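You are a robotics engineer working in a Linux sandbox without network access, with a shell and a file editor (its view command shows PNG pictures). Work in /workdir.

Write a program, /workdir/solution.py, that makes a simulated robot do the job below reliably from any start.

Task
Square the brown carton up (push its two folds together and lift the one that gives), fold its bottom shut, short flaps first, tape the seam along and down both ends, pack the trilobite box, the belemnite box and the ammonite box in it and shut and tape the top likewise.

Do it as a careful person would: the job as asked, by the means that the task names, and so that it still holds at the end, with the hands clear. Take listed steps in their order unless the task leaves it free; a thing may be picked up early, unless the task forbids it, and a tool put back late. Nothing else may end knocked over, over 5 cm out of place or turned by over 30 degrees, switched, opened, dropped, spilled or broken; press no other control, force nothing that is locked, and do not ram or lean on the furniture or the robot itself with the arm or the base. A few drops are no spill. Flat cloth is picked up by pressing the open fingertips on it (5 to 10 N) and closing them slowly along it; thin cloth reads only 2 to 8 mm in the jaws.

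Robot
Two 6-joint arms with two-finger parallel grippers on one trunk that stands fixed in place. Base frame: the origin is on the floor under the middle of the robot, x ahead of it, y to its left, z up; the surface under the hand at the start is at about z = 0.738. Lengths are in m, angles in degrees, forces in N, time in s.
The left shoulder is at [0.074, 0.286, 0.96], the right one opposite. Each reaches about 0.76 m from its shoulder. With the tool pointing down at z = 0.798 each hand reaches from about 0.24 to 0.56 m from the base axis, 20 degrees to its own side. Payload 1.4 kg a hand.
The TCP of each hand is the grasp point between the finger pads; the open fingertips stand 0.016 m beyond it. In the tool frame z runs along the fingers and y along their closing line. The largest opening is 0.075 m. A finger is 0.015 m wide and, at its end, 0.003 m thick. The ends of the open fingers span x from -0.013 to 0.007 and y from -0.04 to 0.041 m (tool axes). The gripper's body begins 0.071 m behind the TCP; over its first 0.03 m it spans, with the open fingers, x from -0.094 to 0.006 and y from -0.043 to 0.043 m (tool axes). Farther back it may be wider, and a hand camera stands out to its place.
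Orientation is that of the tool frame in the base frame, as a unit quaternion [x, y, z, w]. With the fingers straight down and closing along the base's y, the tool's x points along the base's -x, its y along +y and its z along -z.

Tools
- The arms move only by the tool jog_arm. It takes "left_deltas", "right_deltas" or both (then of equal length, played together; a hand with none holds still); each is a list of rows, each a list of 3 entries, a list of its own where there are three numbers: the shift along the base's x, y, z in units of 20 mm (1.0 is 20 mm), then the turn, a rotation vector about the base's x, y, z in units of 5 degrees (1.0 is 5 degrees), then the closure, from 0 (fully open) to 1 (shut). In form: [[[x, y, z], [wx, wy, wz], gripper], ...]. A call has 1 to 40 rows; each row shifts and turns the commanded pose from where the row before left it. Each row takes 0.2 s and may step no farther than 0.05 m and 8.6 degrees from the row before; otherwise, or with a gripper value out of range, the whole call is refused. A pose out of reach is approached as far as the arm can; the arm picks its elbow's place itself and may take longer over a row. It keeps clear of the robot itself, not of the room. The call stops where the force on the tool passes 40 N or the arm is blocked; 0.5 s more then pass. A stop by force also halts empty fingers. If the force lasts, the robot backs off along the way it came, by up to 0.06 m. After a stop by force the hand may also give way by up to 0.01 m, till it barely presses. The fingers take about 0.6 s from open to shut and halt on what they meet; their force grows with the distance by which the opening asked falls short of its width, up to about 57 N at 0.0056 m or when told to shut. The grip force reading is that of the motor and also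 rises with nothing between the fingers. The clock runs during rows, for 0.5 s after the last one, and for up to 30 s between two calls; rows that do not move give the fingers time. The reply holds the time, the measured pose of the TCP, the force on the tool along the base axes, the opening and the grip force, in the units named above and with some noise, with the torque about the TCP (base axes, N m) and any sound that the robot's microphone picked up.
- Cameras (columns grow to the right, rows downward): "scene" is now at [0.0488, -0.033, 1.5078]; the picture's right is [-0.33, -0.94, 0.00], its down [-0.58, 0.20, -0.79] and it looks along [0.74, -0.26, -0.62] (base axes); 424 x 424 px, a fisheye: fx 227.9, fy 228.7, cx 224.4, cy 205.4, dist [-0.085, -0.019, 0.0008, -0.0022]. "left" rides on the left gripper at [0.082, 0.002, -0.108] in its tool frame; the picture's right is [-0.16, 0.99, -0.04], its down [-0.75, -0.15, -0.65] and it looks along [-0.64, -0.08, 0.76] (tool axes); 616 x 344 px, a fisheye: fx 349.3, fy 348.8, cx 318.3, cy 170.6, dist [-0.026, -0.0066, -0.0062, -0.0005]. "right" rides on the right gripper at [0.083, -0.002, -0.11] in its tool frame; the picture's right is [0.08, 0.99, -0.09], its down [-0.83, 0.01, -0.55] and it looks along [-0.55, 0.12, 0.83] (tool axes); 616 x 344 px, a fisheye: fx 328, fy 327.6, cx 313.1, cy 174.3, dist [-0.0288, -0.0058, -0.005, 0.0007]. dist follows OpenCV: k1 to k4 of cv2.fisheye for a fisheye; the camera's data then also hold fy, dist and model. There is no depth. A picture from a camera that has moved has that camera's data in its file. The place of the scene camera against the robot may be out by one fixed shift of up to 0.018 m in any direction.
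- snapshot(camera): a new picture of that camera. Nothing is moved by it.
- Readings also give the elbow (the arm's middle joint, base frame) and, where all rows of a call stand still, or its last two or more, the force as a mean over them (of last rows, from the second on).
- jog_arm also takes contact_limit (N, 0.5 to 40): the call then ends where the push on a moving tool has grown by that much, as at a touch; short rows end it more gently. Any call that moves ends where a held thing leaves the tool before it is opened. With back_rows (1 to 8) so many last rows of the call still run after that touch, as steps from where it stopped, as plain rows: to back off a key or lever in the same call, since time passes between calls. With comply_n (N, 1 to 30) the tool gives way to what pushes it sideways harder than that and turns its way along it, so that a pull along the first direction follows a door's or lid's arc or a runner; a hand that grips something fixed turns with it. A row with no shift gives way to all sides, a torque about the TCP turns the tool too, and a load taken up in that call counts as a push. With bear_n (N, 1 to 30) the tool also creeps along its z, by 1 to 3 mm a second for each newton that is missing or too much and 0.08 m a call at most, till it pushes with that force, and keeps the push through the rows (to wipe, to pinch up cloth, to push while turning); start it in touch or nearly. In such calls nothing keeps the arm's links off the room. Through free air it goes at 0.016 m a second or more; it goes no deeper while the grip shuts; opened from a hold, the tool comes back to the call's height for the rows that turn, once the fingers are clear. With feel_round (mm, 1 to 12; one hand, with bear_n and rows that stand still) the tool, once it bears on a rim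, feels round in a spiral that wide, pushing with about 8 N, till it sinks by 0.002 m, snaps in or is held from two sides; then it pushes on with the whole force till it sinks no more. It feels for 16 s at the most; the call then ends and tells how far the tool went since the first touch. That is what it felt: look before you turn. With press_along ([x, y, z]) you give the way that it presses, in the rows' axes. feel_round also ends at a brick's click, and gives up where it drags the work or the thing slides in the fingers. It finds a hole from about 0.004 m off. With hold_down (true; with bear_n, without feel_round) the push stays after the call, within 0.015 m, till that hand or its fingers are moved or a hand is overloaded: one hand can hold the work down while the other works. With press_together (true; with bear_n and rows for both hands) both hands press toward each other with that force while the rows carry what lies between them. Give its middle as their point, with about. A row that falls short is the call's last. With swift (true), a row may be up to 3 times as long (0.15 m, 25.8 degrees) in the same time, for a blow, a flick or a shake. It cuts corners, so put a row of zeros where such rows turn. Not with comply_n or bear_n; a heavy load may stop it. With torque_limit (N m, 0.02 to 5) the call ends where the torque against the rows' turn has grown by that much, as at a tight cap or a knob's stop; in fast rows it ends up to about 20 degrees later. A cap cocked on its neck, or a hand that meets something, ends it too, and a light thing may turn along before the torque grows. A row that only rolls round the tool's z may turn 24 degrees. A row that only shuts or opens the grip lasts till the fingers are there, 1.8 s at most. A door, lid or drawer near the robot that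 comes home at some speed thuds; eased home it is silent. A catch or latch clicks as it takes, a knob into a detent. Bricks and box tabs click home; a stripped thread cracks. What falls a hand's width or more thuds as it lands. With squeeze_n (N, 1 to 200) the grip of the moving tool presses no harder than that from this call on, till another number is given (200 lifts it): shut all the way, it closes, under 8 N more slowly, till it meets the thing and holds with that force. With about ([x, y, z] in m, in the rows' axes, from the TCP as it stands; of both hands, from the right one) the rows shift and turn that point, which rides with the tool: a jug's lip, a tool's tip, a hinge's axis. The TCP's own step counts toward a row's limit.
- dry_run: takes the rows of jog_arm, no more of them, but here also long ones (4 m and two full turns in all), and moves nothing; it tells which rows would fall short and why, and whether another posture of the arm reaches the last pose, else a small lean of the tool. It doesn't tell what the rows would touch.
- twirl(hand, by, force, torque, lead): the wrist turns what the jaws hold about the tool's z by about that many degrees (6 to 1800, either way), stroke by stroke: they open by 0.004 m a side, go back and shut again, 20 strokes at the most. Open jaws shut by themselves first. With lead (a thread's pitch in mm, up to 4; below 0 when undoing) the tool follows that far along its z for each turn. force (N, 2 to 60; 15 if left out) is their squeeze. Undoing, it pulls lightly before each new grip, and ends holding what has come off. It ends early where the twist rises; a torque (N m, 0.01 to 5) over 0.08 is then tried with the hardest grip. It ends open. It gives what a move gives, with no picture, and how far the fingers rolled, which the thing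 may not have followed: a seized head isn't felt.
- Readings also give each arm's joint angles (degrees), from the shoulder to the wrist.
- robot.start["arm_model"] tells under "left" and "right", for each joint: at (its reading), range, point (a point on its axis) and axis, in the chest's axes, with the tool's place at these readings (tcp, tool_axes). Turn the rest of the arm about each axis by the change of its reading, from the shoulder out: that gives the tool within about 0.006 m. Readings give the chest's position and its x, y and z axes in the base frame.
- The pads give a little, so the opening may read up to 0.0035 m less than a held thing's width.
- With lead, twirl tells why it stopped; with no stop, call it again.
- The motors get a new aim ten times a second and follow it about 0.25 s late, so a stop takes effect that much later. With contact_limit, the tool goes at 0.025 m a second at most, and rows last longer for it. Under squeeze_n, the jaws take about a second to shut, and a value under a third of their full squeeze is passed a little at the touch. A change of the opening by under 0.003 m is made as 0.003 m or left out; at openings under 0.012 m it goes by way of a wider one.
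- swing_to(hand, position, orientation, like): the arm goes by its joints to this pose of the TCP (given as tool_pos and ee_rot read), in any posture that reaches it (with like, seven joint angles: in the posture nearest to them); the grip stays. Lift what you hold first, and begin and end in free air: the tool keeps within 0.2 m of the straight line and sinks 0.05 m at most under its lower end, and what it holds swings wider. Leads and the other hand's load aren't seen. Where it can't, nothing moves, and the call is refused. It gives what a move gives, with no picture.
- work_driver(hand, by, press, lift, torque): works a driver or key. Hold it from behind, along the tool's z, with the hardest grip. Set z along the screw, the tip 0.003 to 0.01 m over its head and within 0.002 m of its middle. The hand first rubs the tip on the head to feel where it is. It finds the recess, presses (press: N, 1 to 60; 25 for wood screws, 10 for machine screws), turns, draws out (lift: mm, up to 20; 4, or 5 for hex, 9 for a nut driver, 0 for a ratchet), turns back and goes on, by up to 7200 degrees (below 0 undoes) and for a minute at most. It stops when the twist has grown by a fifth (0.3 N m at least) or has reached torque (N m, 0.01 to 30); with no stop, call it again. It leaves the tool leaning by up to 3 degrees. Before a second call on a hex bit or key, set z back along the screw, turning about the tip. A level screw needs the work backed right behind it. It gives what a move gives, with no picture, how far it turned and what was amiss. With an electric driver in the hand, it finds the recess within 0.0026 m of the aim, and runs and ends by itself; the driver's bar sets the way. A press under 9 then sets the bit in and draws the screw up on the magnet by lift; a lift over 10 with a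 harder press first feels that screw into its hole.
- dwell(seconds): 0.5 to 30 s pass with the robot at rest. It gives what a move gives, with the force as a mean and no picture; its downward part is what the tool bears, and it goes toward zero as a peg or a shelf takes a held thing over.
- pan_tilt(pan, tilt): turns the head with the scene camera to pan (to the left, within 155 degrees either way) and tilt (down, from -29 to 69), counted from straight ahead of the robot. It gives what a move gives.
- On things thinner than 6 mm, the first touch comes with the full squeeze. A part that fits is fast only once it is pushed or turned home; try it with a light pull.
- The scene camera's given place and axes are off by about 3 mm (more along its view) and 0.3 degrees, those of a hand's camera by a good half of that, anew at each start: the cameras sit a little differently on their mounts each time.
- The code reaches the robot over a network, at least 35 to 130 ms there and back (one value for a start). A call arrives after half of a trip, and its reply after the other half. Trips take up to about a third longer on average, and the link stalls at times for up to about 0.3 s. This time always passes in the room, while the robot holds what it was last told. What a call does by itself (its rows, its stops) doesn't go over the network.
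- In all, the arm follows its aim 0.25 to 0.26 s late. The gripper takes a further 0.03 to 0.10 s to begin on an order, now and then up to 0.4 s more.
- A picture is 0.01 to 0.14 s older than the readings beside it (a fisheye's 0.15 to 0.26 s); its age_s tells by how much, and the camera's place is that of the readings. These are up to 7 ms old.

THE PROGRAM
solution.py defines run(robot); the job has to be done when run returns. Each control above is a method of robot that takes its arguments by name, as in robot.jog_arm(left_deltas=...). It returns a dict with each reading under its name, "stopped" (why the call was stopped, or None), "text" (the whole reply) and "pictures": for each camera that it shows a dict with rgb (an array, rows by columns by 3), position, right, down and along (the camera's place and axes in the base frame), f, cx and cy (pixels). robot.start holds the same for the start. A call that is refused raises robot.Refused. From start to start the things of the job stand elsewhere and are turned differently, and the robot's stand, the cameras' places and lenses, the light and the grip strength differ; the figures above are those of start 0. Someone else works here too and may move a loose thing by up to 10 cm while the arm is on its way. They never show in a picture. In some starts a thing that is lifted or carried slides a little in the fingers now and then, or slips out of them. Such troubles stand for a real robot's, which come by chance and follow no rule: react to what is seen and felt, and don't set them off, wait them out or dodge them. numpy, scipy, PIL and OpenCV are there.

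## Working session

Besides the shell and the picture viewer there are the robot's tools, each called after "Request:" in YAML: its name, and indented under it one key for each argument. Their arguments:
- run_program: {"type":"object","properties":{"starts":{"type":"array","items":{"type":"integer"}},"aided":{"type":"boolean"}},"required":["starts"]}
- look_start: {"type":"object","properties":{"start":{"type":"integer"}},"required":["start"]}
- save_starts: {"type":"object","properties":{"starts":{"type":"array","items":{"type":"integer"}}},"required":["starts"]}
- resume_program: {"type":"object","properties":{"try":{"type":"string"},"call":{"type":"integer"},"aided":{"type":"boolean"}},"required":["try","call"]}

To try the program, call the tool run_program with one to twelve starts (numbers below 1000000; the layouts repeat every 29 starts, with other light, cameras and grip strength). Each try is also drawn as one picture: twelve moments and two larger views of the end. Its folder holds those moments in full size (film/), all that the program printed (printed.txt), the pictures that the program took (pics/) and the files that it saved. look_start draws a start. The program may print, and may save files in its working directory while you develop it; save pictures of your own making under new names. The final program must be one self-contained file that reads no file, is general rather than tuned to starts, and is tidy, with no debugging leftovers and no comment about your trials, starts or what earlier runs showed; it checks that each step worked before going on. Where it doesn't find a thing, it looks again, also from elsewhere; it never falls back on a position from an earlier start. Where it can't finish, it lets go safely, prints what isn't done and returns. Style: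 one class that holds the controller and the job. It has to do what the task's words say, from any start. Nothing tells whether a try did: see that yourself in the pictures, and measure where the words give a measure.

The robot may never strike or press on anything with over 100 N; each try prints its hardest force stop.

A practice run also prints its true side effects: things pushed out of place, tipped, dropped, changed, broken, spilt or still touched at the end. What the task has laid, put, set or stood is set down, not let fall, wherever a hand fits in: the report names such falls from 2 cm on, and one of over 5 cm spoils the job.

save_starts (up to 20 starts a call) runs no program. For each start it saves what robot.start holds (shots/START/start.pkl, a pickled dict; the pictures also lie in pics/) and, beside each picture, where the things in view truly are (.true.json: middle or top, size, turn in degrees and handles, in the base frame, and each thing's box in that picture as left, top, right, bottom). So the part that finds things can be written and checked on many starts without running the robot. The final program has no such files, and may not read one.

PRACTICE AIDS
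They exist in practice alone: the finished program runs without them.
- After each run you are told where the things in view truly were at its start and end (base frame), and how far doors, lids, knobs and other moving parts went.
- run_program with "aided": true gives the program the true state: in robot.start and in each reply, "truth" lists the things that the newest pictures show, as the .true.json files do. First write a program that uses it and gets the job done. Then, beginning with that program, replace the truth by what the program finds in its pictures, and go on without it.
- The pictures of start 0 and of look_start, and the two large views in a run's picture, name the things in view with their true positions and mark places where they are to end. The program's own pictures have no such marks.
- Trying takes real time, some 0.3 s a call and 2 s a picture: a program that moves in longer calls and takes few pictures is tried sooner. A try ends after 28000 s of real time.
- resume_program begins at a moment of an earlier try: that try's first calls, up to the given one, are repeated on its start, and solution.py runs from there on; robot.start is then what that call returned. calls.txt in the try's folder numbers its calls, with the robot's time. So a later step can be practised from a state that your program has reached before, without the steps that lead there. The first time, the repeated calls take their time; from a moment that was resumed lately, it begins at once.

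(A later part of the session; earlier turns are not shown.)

```bash
cd /workdir; python3 -c "
import json,pickle
for s in [18,28]:
    T={}
    for c in ['scene','left','right']:
        for t in json.load(open(f'shots/{s}/pics/000_{c}.true.json'))['things']: T[t['name']]=t
    for t in T.values(): 
        if 'carton' in t['name']: print(s,{k:v for k,v in t.items() if k not in ('box','shut_open','moves','handles')})
for s in range(29):
    for c in ['scene','left','right']:
        for t in json.load(open(f'shots/{s}/pics/000_{c}.true.json'))['things']:
            if 'leaflet' in t['name']: print(s,t)
"
python3 -c "
from PIL import Image
W=Image.new('RGB',(4*424,2*424))
for i,s in enumerate([18,28,16,5,22,21,27,12]):
    W.paste(Image.open(f'shots/{s}/pics/000_scene.png'),((i%4)*424,(i//4)*424))
W.save('/tmp/a.png')
"
```

```text
18 {'name': 'brown carton', 'centre': [0.45, 0.003, 0.751], 'size': [0.2, 0.091, 0.004], 'yaw': 0.0, 'tilt': 0, 'foot_top_z': [0.75, 0.753]}
18 {'name': 'brown carton inside', 'top': [0.451, -0.036, 0.823], 'size': [0.188, 0.128], 'yaw': 0.0}
18 {'name': 'brown carton left bottom flap', 'centre': [0.421, -0.074, 0.758], 'axis': [1.0, 0.01, 0.03], 'pivot': [0.421, -0.039, 0.758], 'now': 0.0}
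18 {'name': 'brown carton left wall', 'centre': [0.42, 0.003, 0.758], 'axis': [0.01, -1.0, 0.0], 'pivot': [0.49, 0.004, 0.758], 'now': 2.0}
18 {'name': 'brown carton front bottom flap', 'centre': [0.451, -0.078, 0.751], 'axis': [-1.0, -0.01, 0.0], 'pivot': [0.451, -0.042, 0.751], 'now': 0.0}
18 {'name': 'brown carton left top flap', 'centre': [0.42, 0.081, 0.758], 'axis': [-1.0, -0.01, -0.03], 'pivot': [0.42, 0.045, 0.758], 'now': 0.0}
18 {'name': 'brown carton front top flap', 'centre': [0.45, 0.085, 0.751], 'axis': [1.0, 0.01, 0.0], 'pivot': [0.45, 0.049, 0.751], 'now': 0.0}
18 {'name': 'brown carton back bottom flap', 'centre': [0.591, -0.077, 0.76], 'axis': [1.0, 0.01, 0.0], 'pivot': [0.591, -0.041, 0.76], 'now': 0.0}
18 {'name': 'brown carton back wall', 'centre': [0.59, 0.004, 0.76], 'axis': [0.01, -1.0, 0.0], 'pivot': [0.69, 0.005, 0.758], 'now': 178.0}
18 {'name': 'brown carton back top flap', 'centre': [0.59, 0.086, 0.76], 'axis': [-1.0, -0.01, 0.0], 'pivot': [0.59, 0.05, 0.76], 'now': 0.0}
18 {'name': 'brown carton right top flap', 'centre': [0.62, 0.082, 0.754], 'axis': [1.0, 0.01, 0.03], 'pivot': [0.62, 0.046, 0.754], 'now': -0.0}
28 {'name': 'brown carton', 'centre': [0.383, -0.05, 0.739], 'size': [0.2, 0.091, 0.004], 'yaw': -50.0, 'tilt': 0, 'foot_top_z': [0.738, 0.741]}
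28 {'name': 'brown carton inside', 'top': [0.353, -0.075, 0.811], 'size': [0.188, 0.128], 'yaw': -50.0}
28 {'name': 'brown carton left bottom flap', 'centre': [0.305, -0.077, 0.746], 'axis': [0.65, -0.76, 0.03], 'pivot': [0.332, -0.054, 0.746], 'now': 0.0}
28 {'name': 'brown carton front bottom flap', 'centre': [0.321, -0.102, 0.739], 'axis': [-0.65, 0.76, 0.0], 'pivot': [0.348, -0.079, 0.739], 'now': 0.0}
28 {'name': 'brown carton left wall', 'centre': [0.364, -0.027, 0.746], 'axis': [-0.76, -0.65, 0.0], 'pivot': [0.409, -0.08, 0.746], 'now': 2.0}
28 {'name': 'brown carton left top flap', 'centre': [0.422, 0.024, 0.746], 'axis': [-0.65, 0.76, -0.03], 'pivot': [0.395, 0.0, 0.746], 'now': 0.0}
28 {'name': 'brown carton back bottom flap', 'centre': [0.412, -0.209, 0.748], 'axis': [0.65, -0.76, 0.0], 'pivot': [0.439, -0.186, 0.748], 'now': 0.0}
28 {'name': 'brown carton front top flap', 'centre': [0.445, 0.003, 0.739], 'axis': [0.65, -0.76, 0.0], 'pivot': [0.418, -0.02, 0.739], 'now': 0.0}
28 {'name': 'brown carton back wall', 'centre': [0.474, -0.156, 0.748], 'axis': [-0.76, -0.65, 0.0], 'pivot': [0.539, -0.232, 0.746], 'now': 178.0}
28 {'name': 'brown carton back top flap', 'centre': [0.536, -0.103, 0.748], 'axis': [-0.65, 0.76, 0.0], 'pivot': [0.509, -0.126, 0.748], 'now': 0.0}
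1 {'name': 'carton leaflet', 'centre': [0.691, -0.106, 0.865], 'size': [0.42, 0.193, 0.265], 'yaw': -87.0, 'tilt': 0, 'foot_top_z': [0.733, 0.998], 'box': [276, 101, 399, 225]}
1 {'name': 'carton leaflet', 'centre': [0.691, -0.106, 0.865], 'size': [0.42, 0.193, 0.265], 'yaw': -87.0, 'tilt': 0, 'foot_top_z': [0.733, 0.998], 'box': [-10, 238, 262, 476]}
1 {'name': 'carton leaflet', 'centre': [0.691, -0.106, 0.865], 'size': [0.42, 0.193, 0.265], 'yaw': -87.0, 'tilt': 0, 'foot_top_z': [0.733, 0.998], 'box': [43, 239, 367, 459]}
2 {'name': 'carton leaflet', 'centre': [0.694, -0.262, 0.878], 'size': [0.42, 0.193, 0.265], 'yaw': -94.0, 'tilt': 0, 'foot_top_z': [0.746, 1.011], 'box': [268, 90, 388, 203]}
2 {'name': 'carton leaflet', 'centre': [0.694, -0.262, 0.878], 'size': [0.42, 0.193, 0.265], 'yaw': -94.0, 'tilt': 0, 'foot_top_z': [0.746, 1.011], 'box': [-43, 210, 204, 454]}
2 {'name': 'carton leaflet', 'centre': [0.694, -0.262, 0.878], 'size': [0.42, 0.193, 0.265], 'yaw': -94.0, 'tilt': 0, 'foot_top_z': [0.746, 1.011], 'box': [35, 230, 371, 459]}
5 {'name': 'carton leaflet', 'centre': [0.653, -0.329, 0.876], 'size': [0.42, 0.193, 0.265], 'yaw': -87.0, 'tilt': 0, 'foot_top_z': [0.743, 1.009], 'box': [124, 86, 240, 183]}
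5 {'name': 'carton leaflet', 'centre': [0.653, -0.329, 0.876], 'size': [0.42, 0.193, 0.265], 'yaw': -87.0, 'tilt': 0, 'foot_top_z': [0.743, 1.009], 'box': [-47, 222, 144, 445]}
5 {'name': 'carton leaflet', 'centre': [0.653, -0.329, 0.876], 'size': [0.42, 0.193, 0.265], 'yaw': -87.0, 'tilt': 0, 'foot_top_z': [0.743, 1.009], 'box': [92, 208, 454, 426]}
6 {'name': 'carton leaflet', 'centre': [0.638, -0.354, 0.875], 'size': [0.42, 0.193, 0.265], 'yaw': -109.0, 'tilt': 0, 'foot_top_z': [0.742, 1.007], 'box': [125, 88, 243, 165]}
6 {'name': 'carton leaflet', 'centre': [0.638, -0.354, 0.875], 'size': [0.42, 0.193, 0.265], 'yaw': -109.0, 'tilt': 0, 'foot_top_z': [0.742, 1.007], 'box': [-68, 178, 101, 403]}
6 {'name': 'carton leaflet', 'centre': [0.638, -0.354, 0.875], 'size': [0.42, 0.193, 0.265], 'yaw': -109.0, 'tilt': 0, 'foot_top_z': [0.742, 1.007], 'box': [47, 111, 390, 366]}
7 {'name': 'carton leaflet', 'centre': [0.738, -0.342, 0.868], 'size': [0.42, 0.193, 0.265], 'yaw': -95.0, 'tilt': 0, 'foot_top_z': [0.735, 1.0], 'box': [287, 69, 410, 182]}
7 {'name': 'carton leaflet', 'centre': [0.738, -0.342, 0.868], 'size': [0.42, 0.193, 0.265], 'yaw': -95.0, 'tilt': 0, 'foot_top_z': [0.735, 1.0], 'box': [-42, 227, 116, 420]}
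7 {'name': 'carton leaflet', 'centre': [0.738, -0.342, 0.868], 'size': [0.42, 0.193, 0.265], 'yaw': -95.0, 'tilt': 0, 'foot_top_z': [0.735, 1.0], 'box': [16, 174, 312, 401]}
11 {'name': 'carton leaflet', 'centre': [0.766, -0.17, 0.866], 'size': [0.42, 0.193, 0.265], 'yaw': -82.0, 'tilt': 0, 'foot_top_z': [0.733, 0.998], 'box': [274, 179, 373, 266]}
11 {'name': 'carton leaflet', 'centre': [0.766, -0.17, 0.866], 'size': [0.42, 0.193, 0.265], 'yaw': -82.0, 'tilt': 0, 'foot_top_z': [0.733, 0.998], 'box': [25, 213, 284, 432]}
11 {'name': 'carton leaflet', 'centre': [0.766, -0.17, 0.866], 'size': [0.42, 0.193, 0.265], 'yaw': -82.0, 'tilt': 0, 'foot_top_z': [0.733, 0.998], 'box': [100, 259, 465, 479]}
16 {'name': 'carton leaflet', 'centre': [0.61, -0.11, 0.866], 'size': [0.42, 0.193, 0.265], 'yaw': -83.0, 'tilt': 0, 'foot_top_z': [0.733, 0.999], 'box': [121, 71, 249, 172]}
16 {'name': 'carton leaflet', 'centre': [0.61, -0.11, 0.866], 'size': [0.42, 0.193, 0.265], 'yaw': -83.0, 'tilt': 0, 'foot_top_z': [0.733, 0.999], 'box': [17, 192, 317, 438]}
16 {'name': 'carton leaflet', 'centre': [0.61, -0.11, 0.866], 'size': [0.42, 0.193, 0.265], 'yaw': -83.0, 'tilt': 0, 'foot_top_z': [0.733, 0.999], 'box': [236, 195, 523, 407]}
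17 {'name': 'carton leaflet', 'centre': [0.721, -0.25, 0.88], 'size': [0.42, 0.193, 0.265], 'yaw': -82.0, 'tilt': 0, 'foot_top_z': [0.747, 1.013], 'box': [246, 73, 362, 158]}
17 {'name': 'carton leaflet', 'centre': [0.721, -0.25, 0.88], 'size': [0.42, 0.193, 0.265], 'yaw': -82.0, 'tilt': 0, 'foot_top_z': [0.747, 1.013], 'box': [-43, 225, 138, 438]}
17 {'name': 'carton leaflet', 'centre': [0.721, -0.25, 0.88], 'size': [0.42, 0.193, 0.265], 'yaw': -82.0, 'tilt': 0, 'foot_top_z': [0.747, 1.013], 'box': [72, 210, 398, 427]}
19 {'name': 'carton leaflet', 'centre': [0.671, -0.286, 0.878], 'size': [0.42, 0.193, 0.265], 'yaw': -82.0, 'tilt': 0, 'foot_top_z': [0.745, 1.011], 'box': [204, 142, 306, 236]}
19 {'name': 'carton leaflet', 'centre': [0.671, -0.286, 0.878], 'size': [0.42, 0.193, 0.265], 'yaw': -82.0, 'tilt': 0, 'foot_top_z': [0.745, 1.011], 'box': [51, 223, 298, 438]}
19 {'name': 'carton leaflet', 'centre': [0.671, -0.286, 0.878], 'size': [0.42, 0.193, 0.265], 'yaw': -82.0, 'tilt': 0, 'foot_top_z': [0.745, 1.011], 'box': [52, 186, 484, 467]}
24 {'name': 'carton leaflet', 'centre': [0.707, -0.127, 0.863], 'size': [0.42, 0.193, 0.265], 'yaw': -80.0, 'tilt': 0, 'foot_top_z': [0.73, 0.995], 'box': [143, 69, 267, 161]}
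24 {'name': 'carton leaflet', 'centre': [0.707, -0.127, 0.863], 'size': [0.42, 0.193, 0.265], 'yaw': -80.0, 'tilt': 0, 'foot_top_z': [0.73, 0.995], 'box': [7, 206, 305, 479]}
24 {'name': 'carton leaflet', 'centre': [0.707, -0.127, 0.863], 'size': [0.42, 0.193, 0.265], 'yaw': -80.0, 'tilt': 0, 'foot_top_z': [0.73, 0.995], 'box': [126, 213, 394, 431]}
```

View /tmp/a.png

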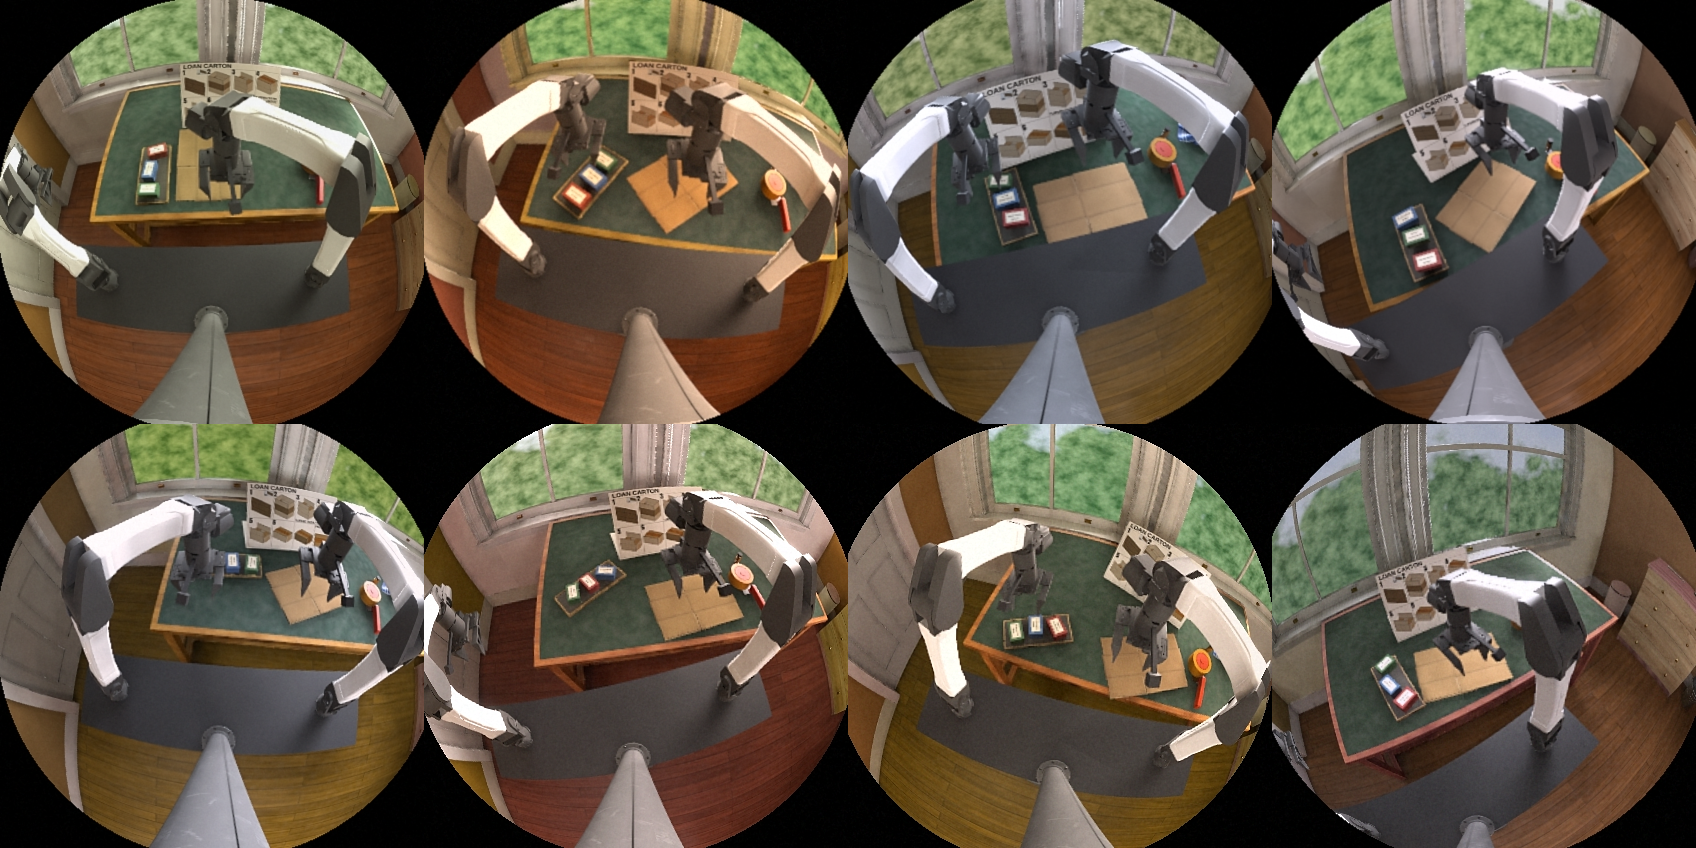

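```bash
mkdir -p /workdir/dev && cd /workdir && cat > solution.py <<'EOF'
import numpy as np, json, time
from scipy.spatial.transform import Rotation as Rot
def run(robot):
    st=robot.start
    print([m for m in dir(robot) if not m.startswith('_')])
    print(json.dumps(st.get('truth'))[:300])
    cur={h:(np.array(st[h+'_tool_pos']),Rot.from_quat(st[h+'_ee_rot'])) for h in ('left','right')}
    DOWN=Rot.from_quat([0,1,0,0])
    def go(h,p,R,g=0):
        p0,R0=cur[h]
        d=np.array(p)-p0; w=(R*R0.inv()).as_rotvec(degrees=True)
        n=int(max(1,np.ceil(np.linalg.norm(d)/0.03),np.ceil(np.linalg.norm(w)/7)))
        t=time.time()
        r=robot.jog_arm(**{h+'_deltas':[[list(d/n/0.02),list(w/n/5),g]]*n})
        cur[h]=(np.array(p),R)
        print(h,p,r['text'],list(r['pictures']),time.time()-t)
        return r
    E=lambda ax,a:Rot.from_euler(ax,a,degrees=True)
    go('left',[0.3,0.35,1.0],DOWN)
    go('right',[0.45,-0.106,0.93],E('y',-25)*DOWN)
    r=robot.snapshot(camera='right'); print(r.keys(), r['text'])
    go('right',[0.55,-0.02,0.92],E('y',-35)*DOWN)
    robot.snapshot(camera='right')
    go('right',[0.55,-0.2,0.92],E('y',-35)*DOWN)
    robot.snapshot(camera='right')
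    go('right',[0.53,-0.2,0.83],E('y',-30)*DOWN)
    robot.snapshot(camera='right')
    go('right',[0.53,-0.02,0.83],E('y',-30)*DOWN)
    robot.snapshot(camera='right')
    go('right',[0.45,-0.2,0.9],DOWN)
    go('right',[0.45,-0.42,0.88],E('y',25)*DOWN)
    robot.snapshot(camera='right')
    go('right',[0.5,-0.42,0.83],E('y',20)*DOWN)
    robot.snapshot(camera='right')
    go('right',[0.48,-0.40,0.83],E('z',-90)*DOWN)
    robot.snapshot(camera='right')
    go('right',[0.48,-0.42,0.85],DOWN)
    go('right',[0.48,-0.46,0.83],E('z',90)*DOWN)
    robot.snapshot(camera='right')
    go('right',[0.3,-0.6,1.0],DOWN)
    r=robot.pan_tilt(pan=-10,tilt=60); print(r['text'])
    r=robot.snapshot(camera='scene')
    print(json.dumps(r.get('truth')))
    print(robot.dry_run(right_deltas=[[[30,0,0],[0,0,0],0]]))
EOF
```

```text
(no output)
```

Request:
run_program:
  starts: [1]
  aided: true

```text
start 1: the program ran to its end; ended at 30 s after 25 calls; force stops 0; side effects: none; picture: runs/004_start1/film.png
truly, at the start (base frame, m): brown carton middle [0.326, 0.002, 0.735], turned -88.0 degrees; trilobite box middle [0.413, 0.177, 0.759], turned 69.0 degrees; brown carton inside top [0.287, 0.001, 0.806], turned -88.0 degrees; belemnite box middle [0.506, 0.15, 0.759], turned 80.0 degrees; ammonite box middle [0.336, 0.209, 0.759], turned -120.0 degrees; brown carton front bottom flap middle [0.245, 0.0, 0.735], turned to 0.0 degrees (shut 90.0, open 0.0); brown carton left bottom flap middle [0.248, 0.03, 0.741], turned to 0.0 degrees (shut 90.0, open 0.0); brown carton back bottom flap middle [0.249, -0.14, 0.743], turned to 0.0 degrees (shut 90.0, open 0.0); brown carton left wall middle [0.325, 0.032, 0.741], turned to 2.0 degrees (shut 90.0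, open 0.0); brown carton back wall middle [0.33, -0.138, 0.743], turned to 178.0 degrees (shut 90.0, open 0.0); brown carton front top flap middle [0.408, 0.004, 0.735], turned to 0.0 degrees (shut 90.0, open 0.0); brown carton left top flap middle [0.403, 0.034, 0.741], turned to 0.0 degrees (shut 90.0, open 0.0); brown carton back top flap middle [0.411, -0.135, 0.743], turned to 0.0 degrees (shut 90.0, open 0.0); loan board middle [0.42, 0.18, 0.738], turned -106.0 degrees; carton leaflet middle [0.691, -0.106, 0.865], turned -87.0 degrees; red tape gun middle [0.401, -0.421, 0.762], turned -10.0 degrees
truly, at the end (base frame, m): brown carton middle [0.326, 0.002, 0.735], turned -88.0 degrees; trilobite box middle [0.413, 0.177, 0.759], turned 69.0 degrees; brown carton inside top [0.287, 0.001, 0.806], turned -88.0 degrees; belemnite box middle [0.506, 0.15, 0.759], turned 80.0 degrees; ammonite box middle [0.336, 0.209, 0.759], turned -120.0 degrees; red tape gun middle [0.401, -0.421, 0.762], turned -10.0 degrees; loan board middle [0.42, 0.18, 0.738], turned -106.0 degrees; polishing cloth middle [0.554, -0.671, 0.76], its own corners [[0.537, -0.658, 0.734], [0.586, -0.76, 0.741], [0.571, -0.609, 0.785], [0.563, -0.551, 0.734]], 19% lying open; brown carton left wall middle [0.325, 0.032, 0.741], turned to 2.0 degrees (shut 90.0, open 0.0); brown carton left bottom flap middle [0.248, 0.03, 0.741], turned to 0.0 degrees (shut 90.0, open 0.0); brown carton right wall middle [0.331, -0.168, 0.737], turned to 2.0 degrees (shut 90.0, open 0.0); brown carton right bottom flap middle [0.253, -0.17, 0.737], turned to -0.0 degrees (shut 90.0, open 0.0); brown carton left top flap middle [0.403, 0.034, 0.741], turned to 0.0 degrees (shut 90.0, open 0.0); brown carton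 right top flap middle [0.408, -0.166, 0.737], turned to -0.0 degrees (shut 90.0, open 0.0); brown carton back wall middle [0.33, -0.138, 0.743], turned to 178.0 degrees (shut 90.0, open 0.0); brown carton back bottom flap middle [0.249, -0.14, 0.743], turned to 0.0 degrees (shut 90.0, open 0.0)
truly, parts that move: brown carton front bottom flap turns from 90 (shut) to 0 (open) degrees: 0 at the start, 0 to 0 on the way, 0 at the end; brown carton left bottom flap turns from 90 (shut) to 0 (open) degrees: 0 at the start, 0 to 0 on the way, 0 at the end; brown carton back bottom flap turns from 90 (shut) to 0 (open) degrees: 0 at the start, 0 to 0 on the way, 0 at the end; brown carton left wall turns from 90 (shut) to 0 (open) degrees: 2 at the start, 2 to 2 on the way, 2 at the end; brown carton back wall turns from 90 (shut) to 0 (open) degrees: 178 at the start, 178 to 178 on the way, 178 at the end; brown carton front top flap turns from 90 (shut) to 0 (open) degrees: 0 at the start, 0 to 0 on the way, 0 at the end; brown carton left top flap turns from 90 (shut) to 0 (open) degrees: 0 at the start, 0 to 0 on the way, 0 at the end; brown carton back top flap turns from 90 (shut) to 0 (open) degrees: 0 at the start, 0 to 0 on the way, 0 at the end
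: 'ammonite box', 'centre': [0.336, 0.209, 0.759], 'size': [0.08, 0.05, 0.036], 'yaw': -120.0, 'tilt': 0, 'foot_top_z': [0.74, 0.777]}, {'name': 'red tape gun', 'centre': [0.401, -0.421, 0.762], 'size': [0.307, 0.125, 0.058], 'yaw': -10.0, 'tilt': 0, 'foot_top_z': [0.733, 0.791], 'handles': [[0.306, -0.422, 0.762]]}, {'name': 'loan board', 'centre': [0.42, 0.18, 0.738], 'size': [0.115, 0.265, 0.011], 'yaw': -106.0, 'tilt': 0, 'foot_top_z': [0.733, 0.744]}, {'name': 'polishing cloth', 'centre': [0.554, -0.671, 0.76], 'corners': [[0.494, -0.699, 0.754], [0.586, -0.76, 0.741], [0.637, -0.618, 0.744], [0.53, -0.544, 0.734]], 'top_z': 0.818, 'own_corners': [[0.537, -0.658, 0.734], [0.586, -0.76, 0.741], [0.571, -0.609, 0.785], [0.563, -0.551, 0.734]], 'lies_open': 0.19}, {'name': 'brown carton left wall', 'centre': [0.325, 0.032, 0.741], 'moves': 'turns', 'axis': [-1.0, -0.03, 0.0], 'pivot': [0.327, -0.038, 0.742], 'now': 2.0, 'shut_open': [90.0, 0.0]}, {'name': 'brown carton left bottom flap', 'centre': [0.248, 0.03, 0.741], 'handles': [[0.221, 0.007, 0.742]], 'moves': 'turns', 'axis': [0.03, -1.0, 0.03], 'pivot': [0.284, 0.031, 0.741], 'now': 0.0, 'shut_open': [90.0, 0.0]}, {'name': 'brown carton right wall', 'centre': [0.331, -0.168, 0.737], 'moves': 'turns', 'axis': [-1.0, -0.03, 0.0], 'pivot': [0.329, -0.098, 0.736], 'now': 2.0, 'shut_open': [90.0, 0.0]}, {'name': 'brown carton right bottom flap', 'centre': [0.253, -0.17, 0.737], 'handles': [[0.225, -0.148, 0.736]], 'moves': 'turns', 'axis': [-0.03, 1.0, -0.03], 'pivot': [0.289, -0.169, 0.737], 'now': -0.0, 'shut_open': [90.0, 0.0]}, {'name': 'brown carton left top flap', 'centre': [0.403, 0.034, 0.741], 'handles': [[0.43, 0.035, 0.741]], 'moves': 'turns', 'axis': [-0.03, 1.0, -0.03], 'pivot': [0.367, 0.034, 0.741], 'now':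 0.0, 'shut_open': [90.0, 0.0]}, {'name': 'brown carton right top flap', 'centre': [0.408, -0.166, 0.737], 'handles': [[0.435, -0.165, 0.737]], 'moves': 'turns', 'axis': [0.03, -1.0, 0.03], 'pivot': [0.372, -0.167, 0.737], 'now': -0.0, 'shut_open': [90.0, 0.0]}, {'name': 'brown carton back wall', 'centre': [0.33, -0.138, 0.743], 'moves': 'turns', 'axis': [-1.0, -0.03, 0.0], 'pivot': [0.333, -0.238, 0.741], 'now': 178.0, 'shut_open': [90.0, 0.0]}, {'name': 'brown carton back bottom flap', 'centre': [0.249, -0.14, 0.743], 'handles': [[0.222, -0.173, 0.743]], 'moves': 'turns', 'axis': [0.03, -1.0, 0.0], 'pivot': [0.284, -0.139, 0.743], 'now': 0.0, 'shut_open': [90.0, 0.0]}], 'pictures': {}}
```

```bash
cd /workdir/runs/004_start1; ls . pics film; cat calls.txt | head -8; head -c 3500 printed.txt; echo; tail -n 1 printed.txt | head -c 1000
```

```text
.:
calls.txt
film
film.png
pics
printed.txt
solution.py

film:
00_0s.png
01_5s.png
02_5s.png
03_11s.png
04_11s.png
05_19s.png
06_19s.png
07_26s.png
08_26s.png
09_30s.png
10_30s.png
11_30s.png

pics:
000_left.json
000_left.png
000_right.json
000_right.png
000_scene.json
000_scene.png
003_right.json
003_right.png
006_right.json
006_right.png
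008_right.json
008_right.png
010_right.json
010_right.png
013_right.json
013_right.png
016_right.json
016_right.png
018_right.json
018_right.png
021_right.json
021_right.png
025_right.json
025_right.png
028_scene.json
028_scene.png
1 1.4 s jog_arm
2 3.5 s jog_arm
3 3.5 s snapshot
4 5.4 s jog_arm
5 5.5 s snapshot
6 7.4 s jog_arm
7 7.5 s snapshot
8 8.8 s jog_arm
['Refused', 'start']
[{"name": "brown carton", "centre": [0.326, 0.002, 0.735], "size": [0.2, 0.091, 0.004], "yaw": -88.0, "tilt": 0, "foot_top_z": [0.733, 0.736]}, {"name": "trilobite box", "centre": [0.413, 0.177, 0.759], "size": [0.08, 0.05, 0.036], "yaw": 69.0, "tilt": 0, "foot_top_z": [0.74, 0.777]}, {"name": "brow
left [0.3, 0.35, 1.0] t: 1.4
left_tool_pos: [0.3013, 0.3491, 0.9949]
left_ee_rot: [-0.011, 1.0, 0.002, -0.002]
left_ft_force: [-1.4, -1.1, -2.0]
left_ft_torque: [-0.03, -0.05, 0.03]
left_grip_width: 0.075
left_gripper_force: 0.1
left_joint angles: [-9.8, 4.0, 0.0, 97.1, 79.0, 90.3, -8.5]
left_elbow: [0.0981, 0.3059, 1.2231]
right_tool_pos: [0.2668, -0.0447, 0.9448]
right_ee_rot: [-0.008, 1.0, 0.0, 0.0]
right_ft_force: [-0.1, 0.3, 0.0]
right_ft_torque: [0.01, 0.02, -0.04]
right_grip_width: 0.075
right_gripper_force: 0.1
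right_joint angles: [45.6, 19.3, 0.0, 89.9, 70.8, 90.0, 44.6]
right_elbow: [0.1349, -0.2231, 1.2091]
left joints allow a turn about the tool's z of: [110.0, -130.0]
chest position: [-0.0001, -0.0001, 0.9599]
chest axes: [[1.0, 0.0, 0.0], [0.0, 1.0, 0.0], [0.0, 0.0, 1.0]]
head pan, tilt: [37.4, 68.8] [] 1.1301567554473877
right [0.45, -0.106, 0.93] t: 3.5
left_tool_pos: [0.2989, 0.3499, 0.9953]
left_ee_rot: [-0.004, 1.0, 0.002, -0.006]
left_ft_force: [-2.1, -0.1, -1.1]
left_ft_torque: [0.04, -0.03, 0.03]
left_grip_width: 0.075
left_gripper_force: 0.0
left_joint angles: [-9.9, 4.0, 0.0, 97.1, 79.6, 90.3, -9.4]
left_elbow: [0.0981, 0.3069, 1.2231]
right_tool_pos: [0.4419, -0.1072, 0.9346]
right_ee_rot: [0.002, 0.978, 0.004, 0.208]
right_ft_force: [-4.8, -1.9, -0.9]
right_ft_torque: [0.03, 0.05, -0.02]
right_grip_width: 0.075
right_gripper_force: 0.0
right_joint angles: [28.4, 23.4, 0.0, 86.9, 48.0, 100.8, 26.6]
right_elbow: [0.17, -0.2408, 1.202]
right joints allow a turn about the tool's z of: [90.0, -150.0]
chest position: [-0.0001, -0.0001, 0.9599]
chest axes: [[1.0, 0.0, 0.0], [0.0, 1.0, 0.0], [0.0, 0.0, 1.0]]
head pan, tilt: [37.4, 68.8] [] 1.8329362869262695
dict_keys(['stopped', 'text', 'taken', 'truth', 'pictures']) taken
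right [0.55, -0.02, 0.92] t: 5.4
left_tool_pos: [0.2988, 0.3499, 0.9953]
left_ee_rot: [-0.004, 1.0, 0.002, -0.006]
left_ft_force: [-1.0, 0.0, -1.8]
left_ft_torque: [0.01, -0.04, 0.05]
left_grip_width: 0.075
left_gripper_force: 0.1
left_joint angles: [-9.9, 4.0, 0.0, 97.1, 79.6, 90.3, -9.4]
left_elbow: [0.0981, 0.3069, 1.2231]
right_tool_pos: [0.5519, -0.0183, 0.9263]
right_ee_rot: [-0.001, 0.952, 0.007, 0.306]
right_ft_force: [-7.1, -4.9, -2.7]
right_ft_torque: [0.05, 0.01, 0.06]
right_grip_width: 0.075
right_gripper_force: 0.1
right_joint angles: [32.9, 50.4, 0.0, 48.4, 49.8, 107.7, 27.8]
right_elbow: [0.248, -0.178, 1.128]
right joints allow a turn about the tool's z of: [90.0, -150.0]
chest position: [-0.0001, -0.0001, 0.9599]
chest axes: [[1.0, 0.0, 0.0], [0.0, 1.0, 0.0], [0.0, 0.0, 1.0]]
head pan, tilt: [37.4, 68.8] [] 1.6546659469604492
right [0.55, -0.2, 0.92] t: 7.4
left_tool_pos: [0.2988, 0.3499, 0.9953]
left_ee_rot: [-0.004, 1.0, 0.002, -0.006]
left_ft_force: [-0.7, -0.9, -1.4]
left_ft_torque: [0.03, -0.02, 0.03]
left_grip_width: 0.075
left_gripper_force: 0.0
left_joint angles: [-9.9, 4.0, 0.0, 97.1, 79.6, 90.3, -9.4]
left_elbow: [0.0981, 0.3069, 1.2231]
right_tool_pos: [0.5513, -0.2004, 0.9097]
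right_ee_rot: [0.009, 0.958, -0.009, 0.286]
right_ft_force: [5.4, 1.1, 0.4]
right_ft_torque: [-0.01, 0.04, -0.05]
right_grip_width: 0.075
right_gripper_force: 0.1
right_joint angles
{'stopped': None, 'text': 'right hand would fall short: row 1 (row 1: joint 4 at its end (1 is at the shoulder); short by 0.441 m and 0.0 degrees; no clear posture reaches the last pose from here)', 'right hand would fall short': 'row 1 (row 1: joint 4 at its end (1 is at the shoulder); short by 0.441 m and 0.0 degrees; no clear posture reaches the last pose from here)', 'truth': [{'name': 'brown carton', 'centre': [0.326, 0.002, 0.735], 'size': [0.2, 0.091, 0.004], 'yaw': -88.0, 'tilt': 0, 'foot_top_z': [0.733, 0.736]}, {'name': 'trilobite box', 'centre': [0.413, 0.177, 0.759], 'size': [0.08, 0.05, 0.036], 'yaw': 69.0, 'tilt': 0, 'foot_top_z': [0.74, 0.777]}, {'name': 'brown carton inside', 'top': [0.287, 0.001, 0.806], 'size': [0.188, 0.128], 'yaw': -88.0}, {'name': 'belemnite box', 'centre': [0.506, 0.15, 0.759], 'size': [0.08, 0.05, 0.036], 'yaw': 80.0, 'tilt': 0, 'foot_top_z': [0.74, 0.777]}, {'name': 'ammonite box', 'centre': [0.336, 0.209, 0.759], 'size': [0.08, 0.05, 0.036], 'y
```

View /workdir/runs/004_start1/film.png

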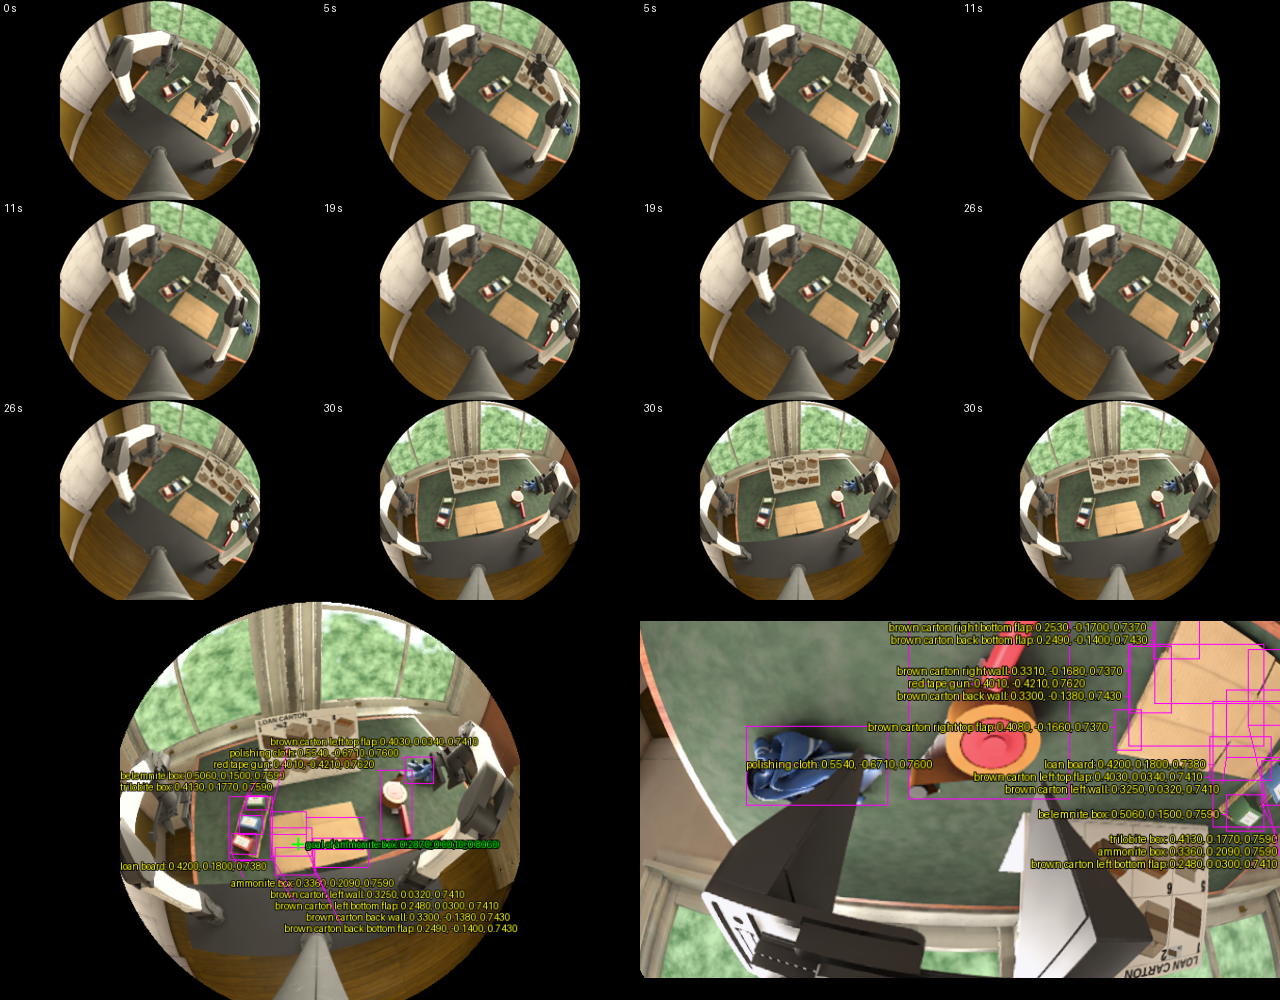

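```bash
cd /workdir; cat > dev/mont.py <<'EOF'
#!/usr/bin/env python3
"""mont.py out cols scale rot files..."""
import sys
from PIL import Image, ImageDraw
out,cols,scale,rot=sys.argv[1],int(sys.argv[2]),float(sys.argv[3]),int(sys.argv[4])
fs=sys.argv[5:]
ims=[Image.open(f).convert('RGB') for f in fs]
ims=[(i.rotate(180) if rot and 'scene' not in f else i) for i,f in zip(ims,fs)]
ims=[i.resize((int(i.width*scale),int(i.height*scale)),Image.LANCZOS) for i in ims]
w=max(i.width for i in ims);h=max(i.height for i in ims)
W=Image.new('RGB',(cols*w,-(-len(ims)//cols)*h))
for k,i in enumerate(ims):
    ImageDraw.Draw(i).text((3,3),fs[k].split('/')[-1],fill=(255,255,0))
    W.paste(i,((k%cols)*w,(k//cols)*h))
W.save(out)
EOF
cd runs/004_start1/pics; python3 /workdir/dev/mont.py /tmp/a.png 2 1.4 1 003_right.png 006_right.png 008_right.png 010_right.png 013_right.png;  python3 /workdir/dev/mont.py /tmp/b.png 2 1.4 1 016_right.png 018_right.png 021_right.png 025_right.png
```

```text
(no output)
```

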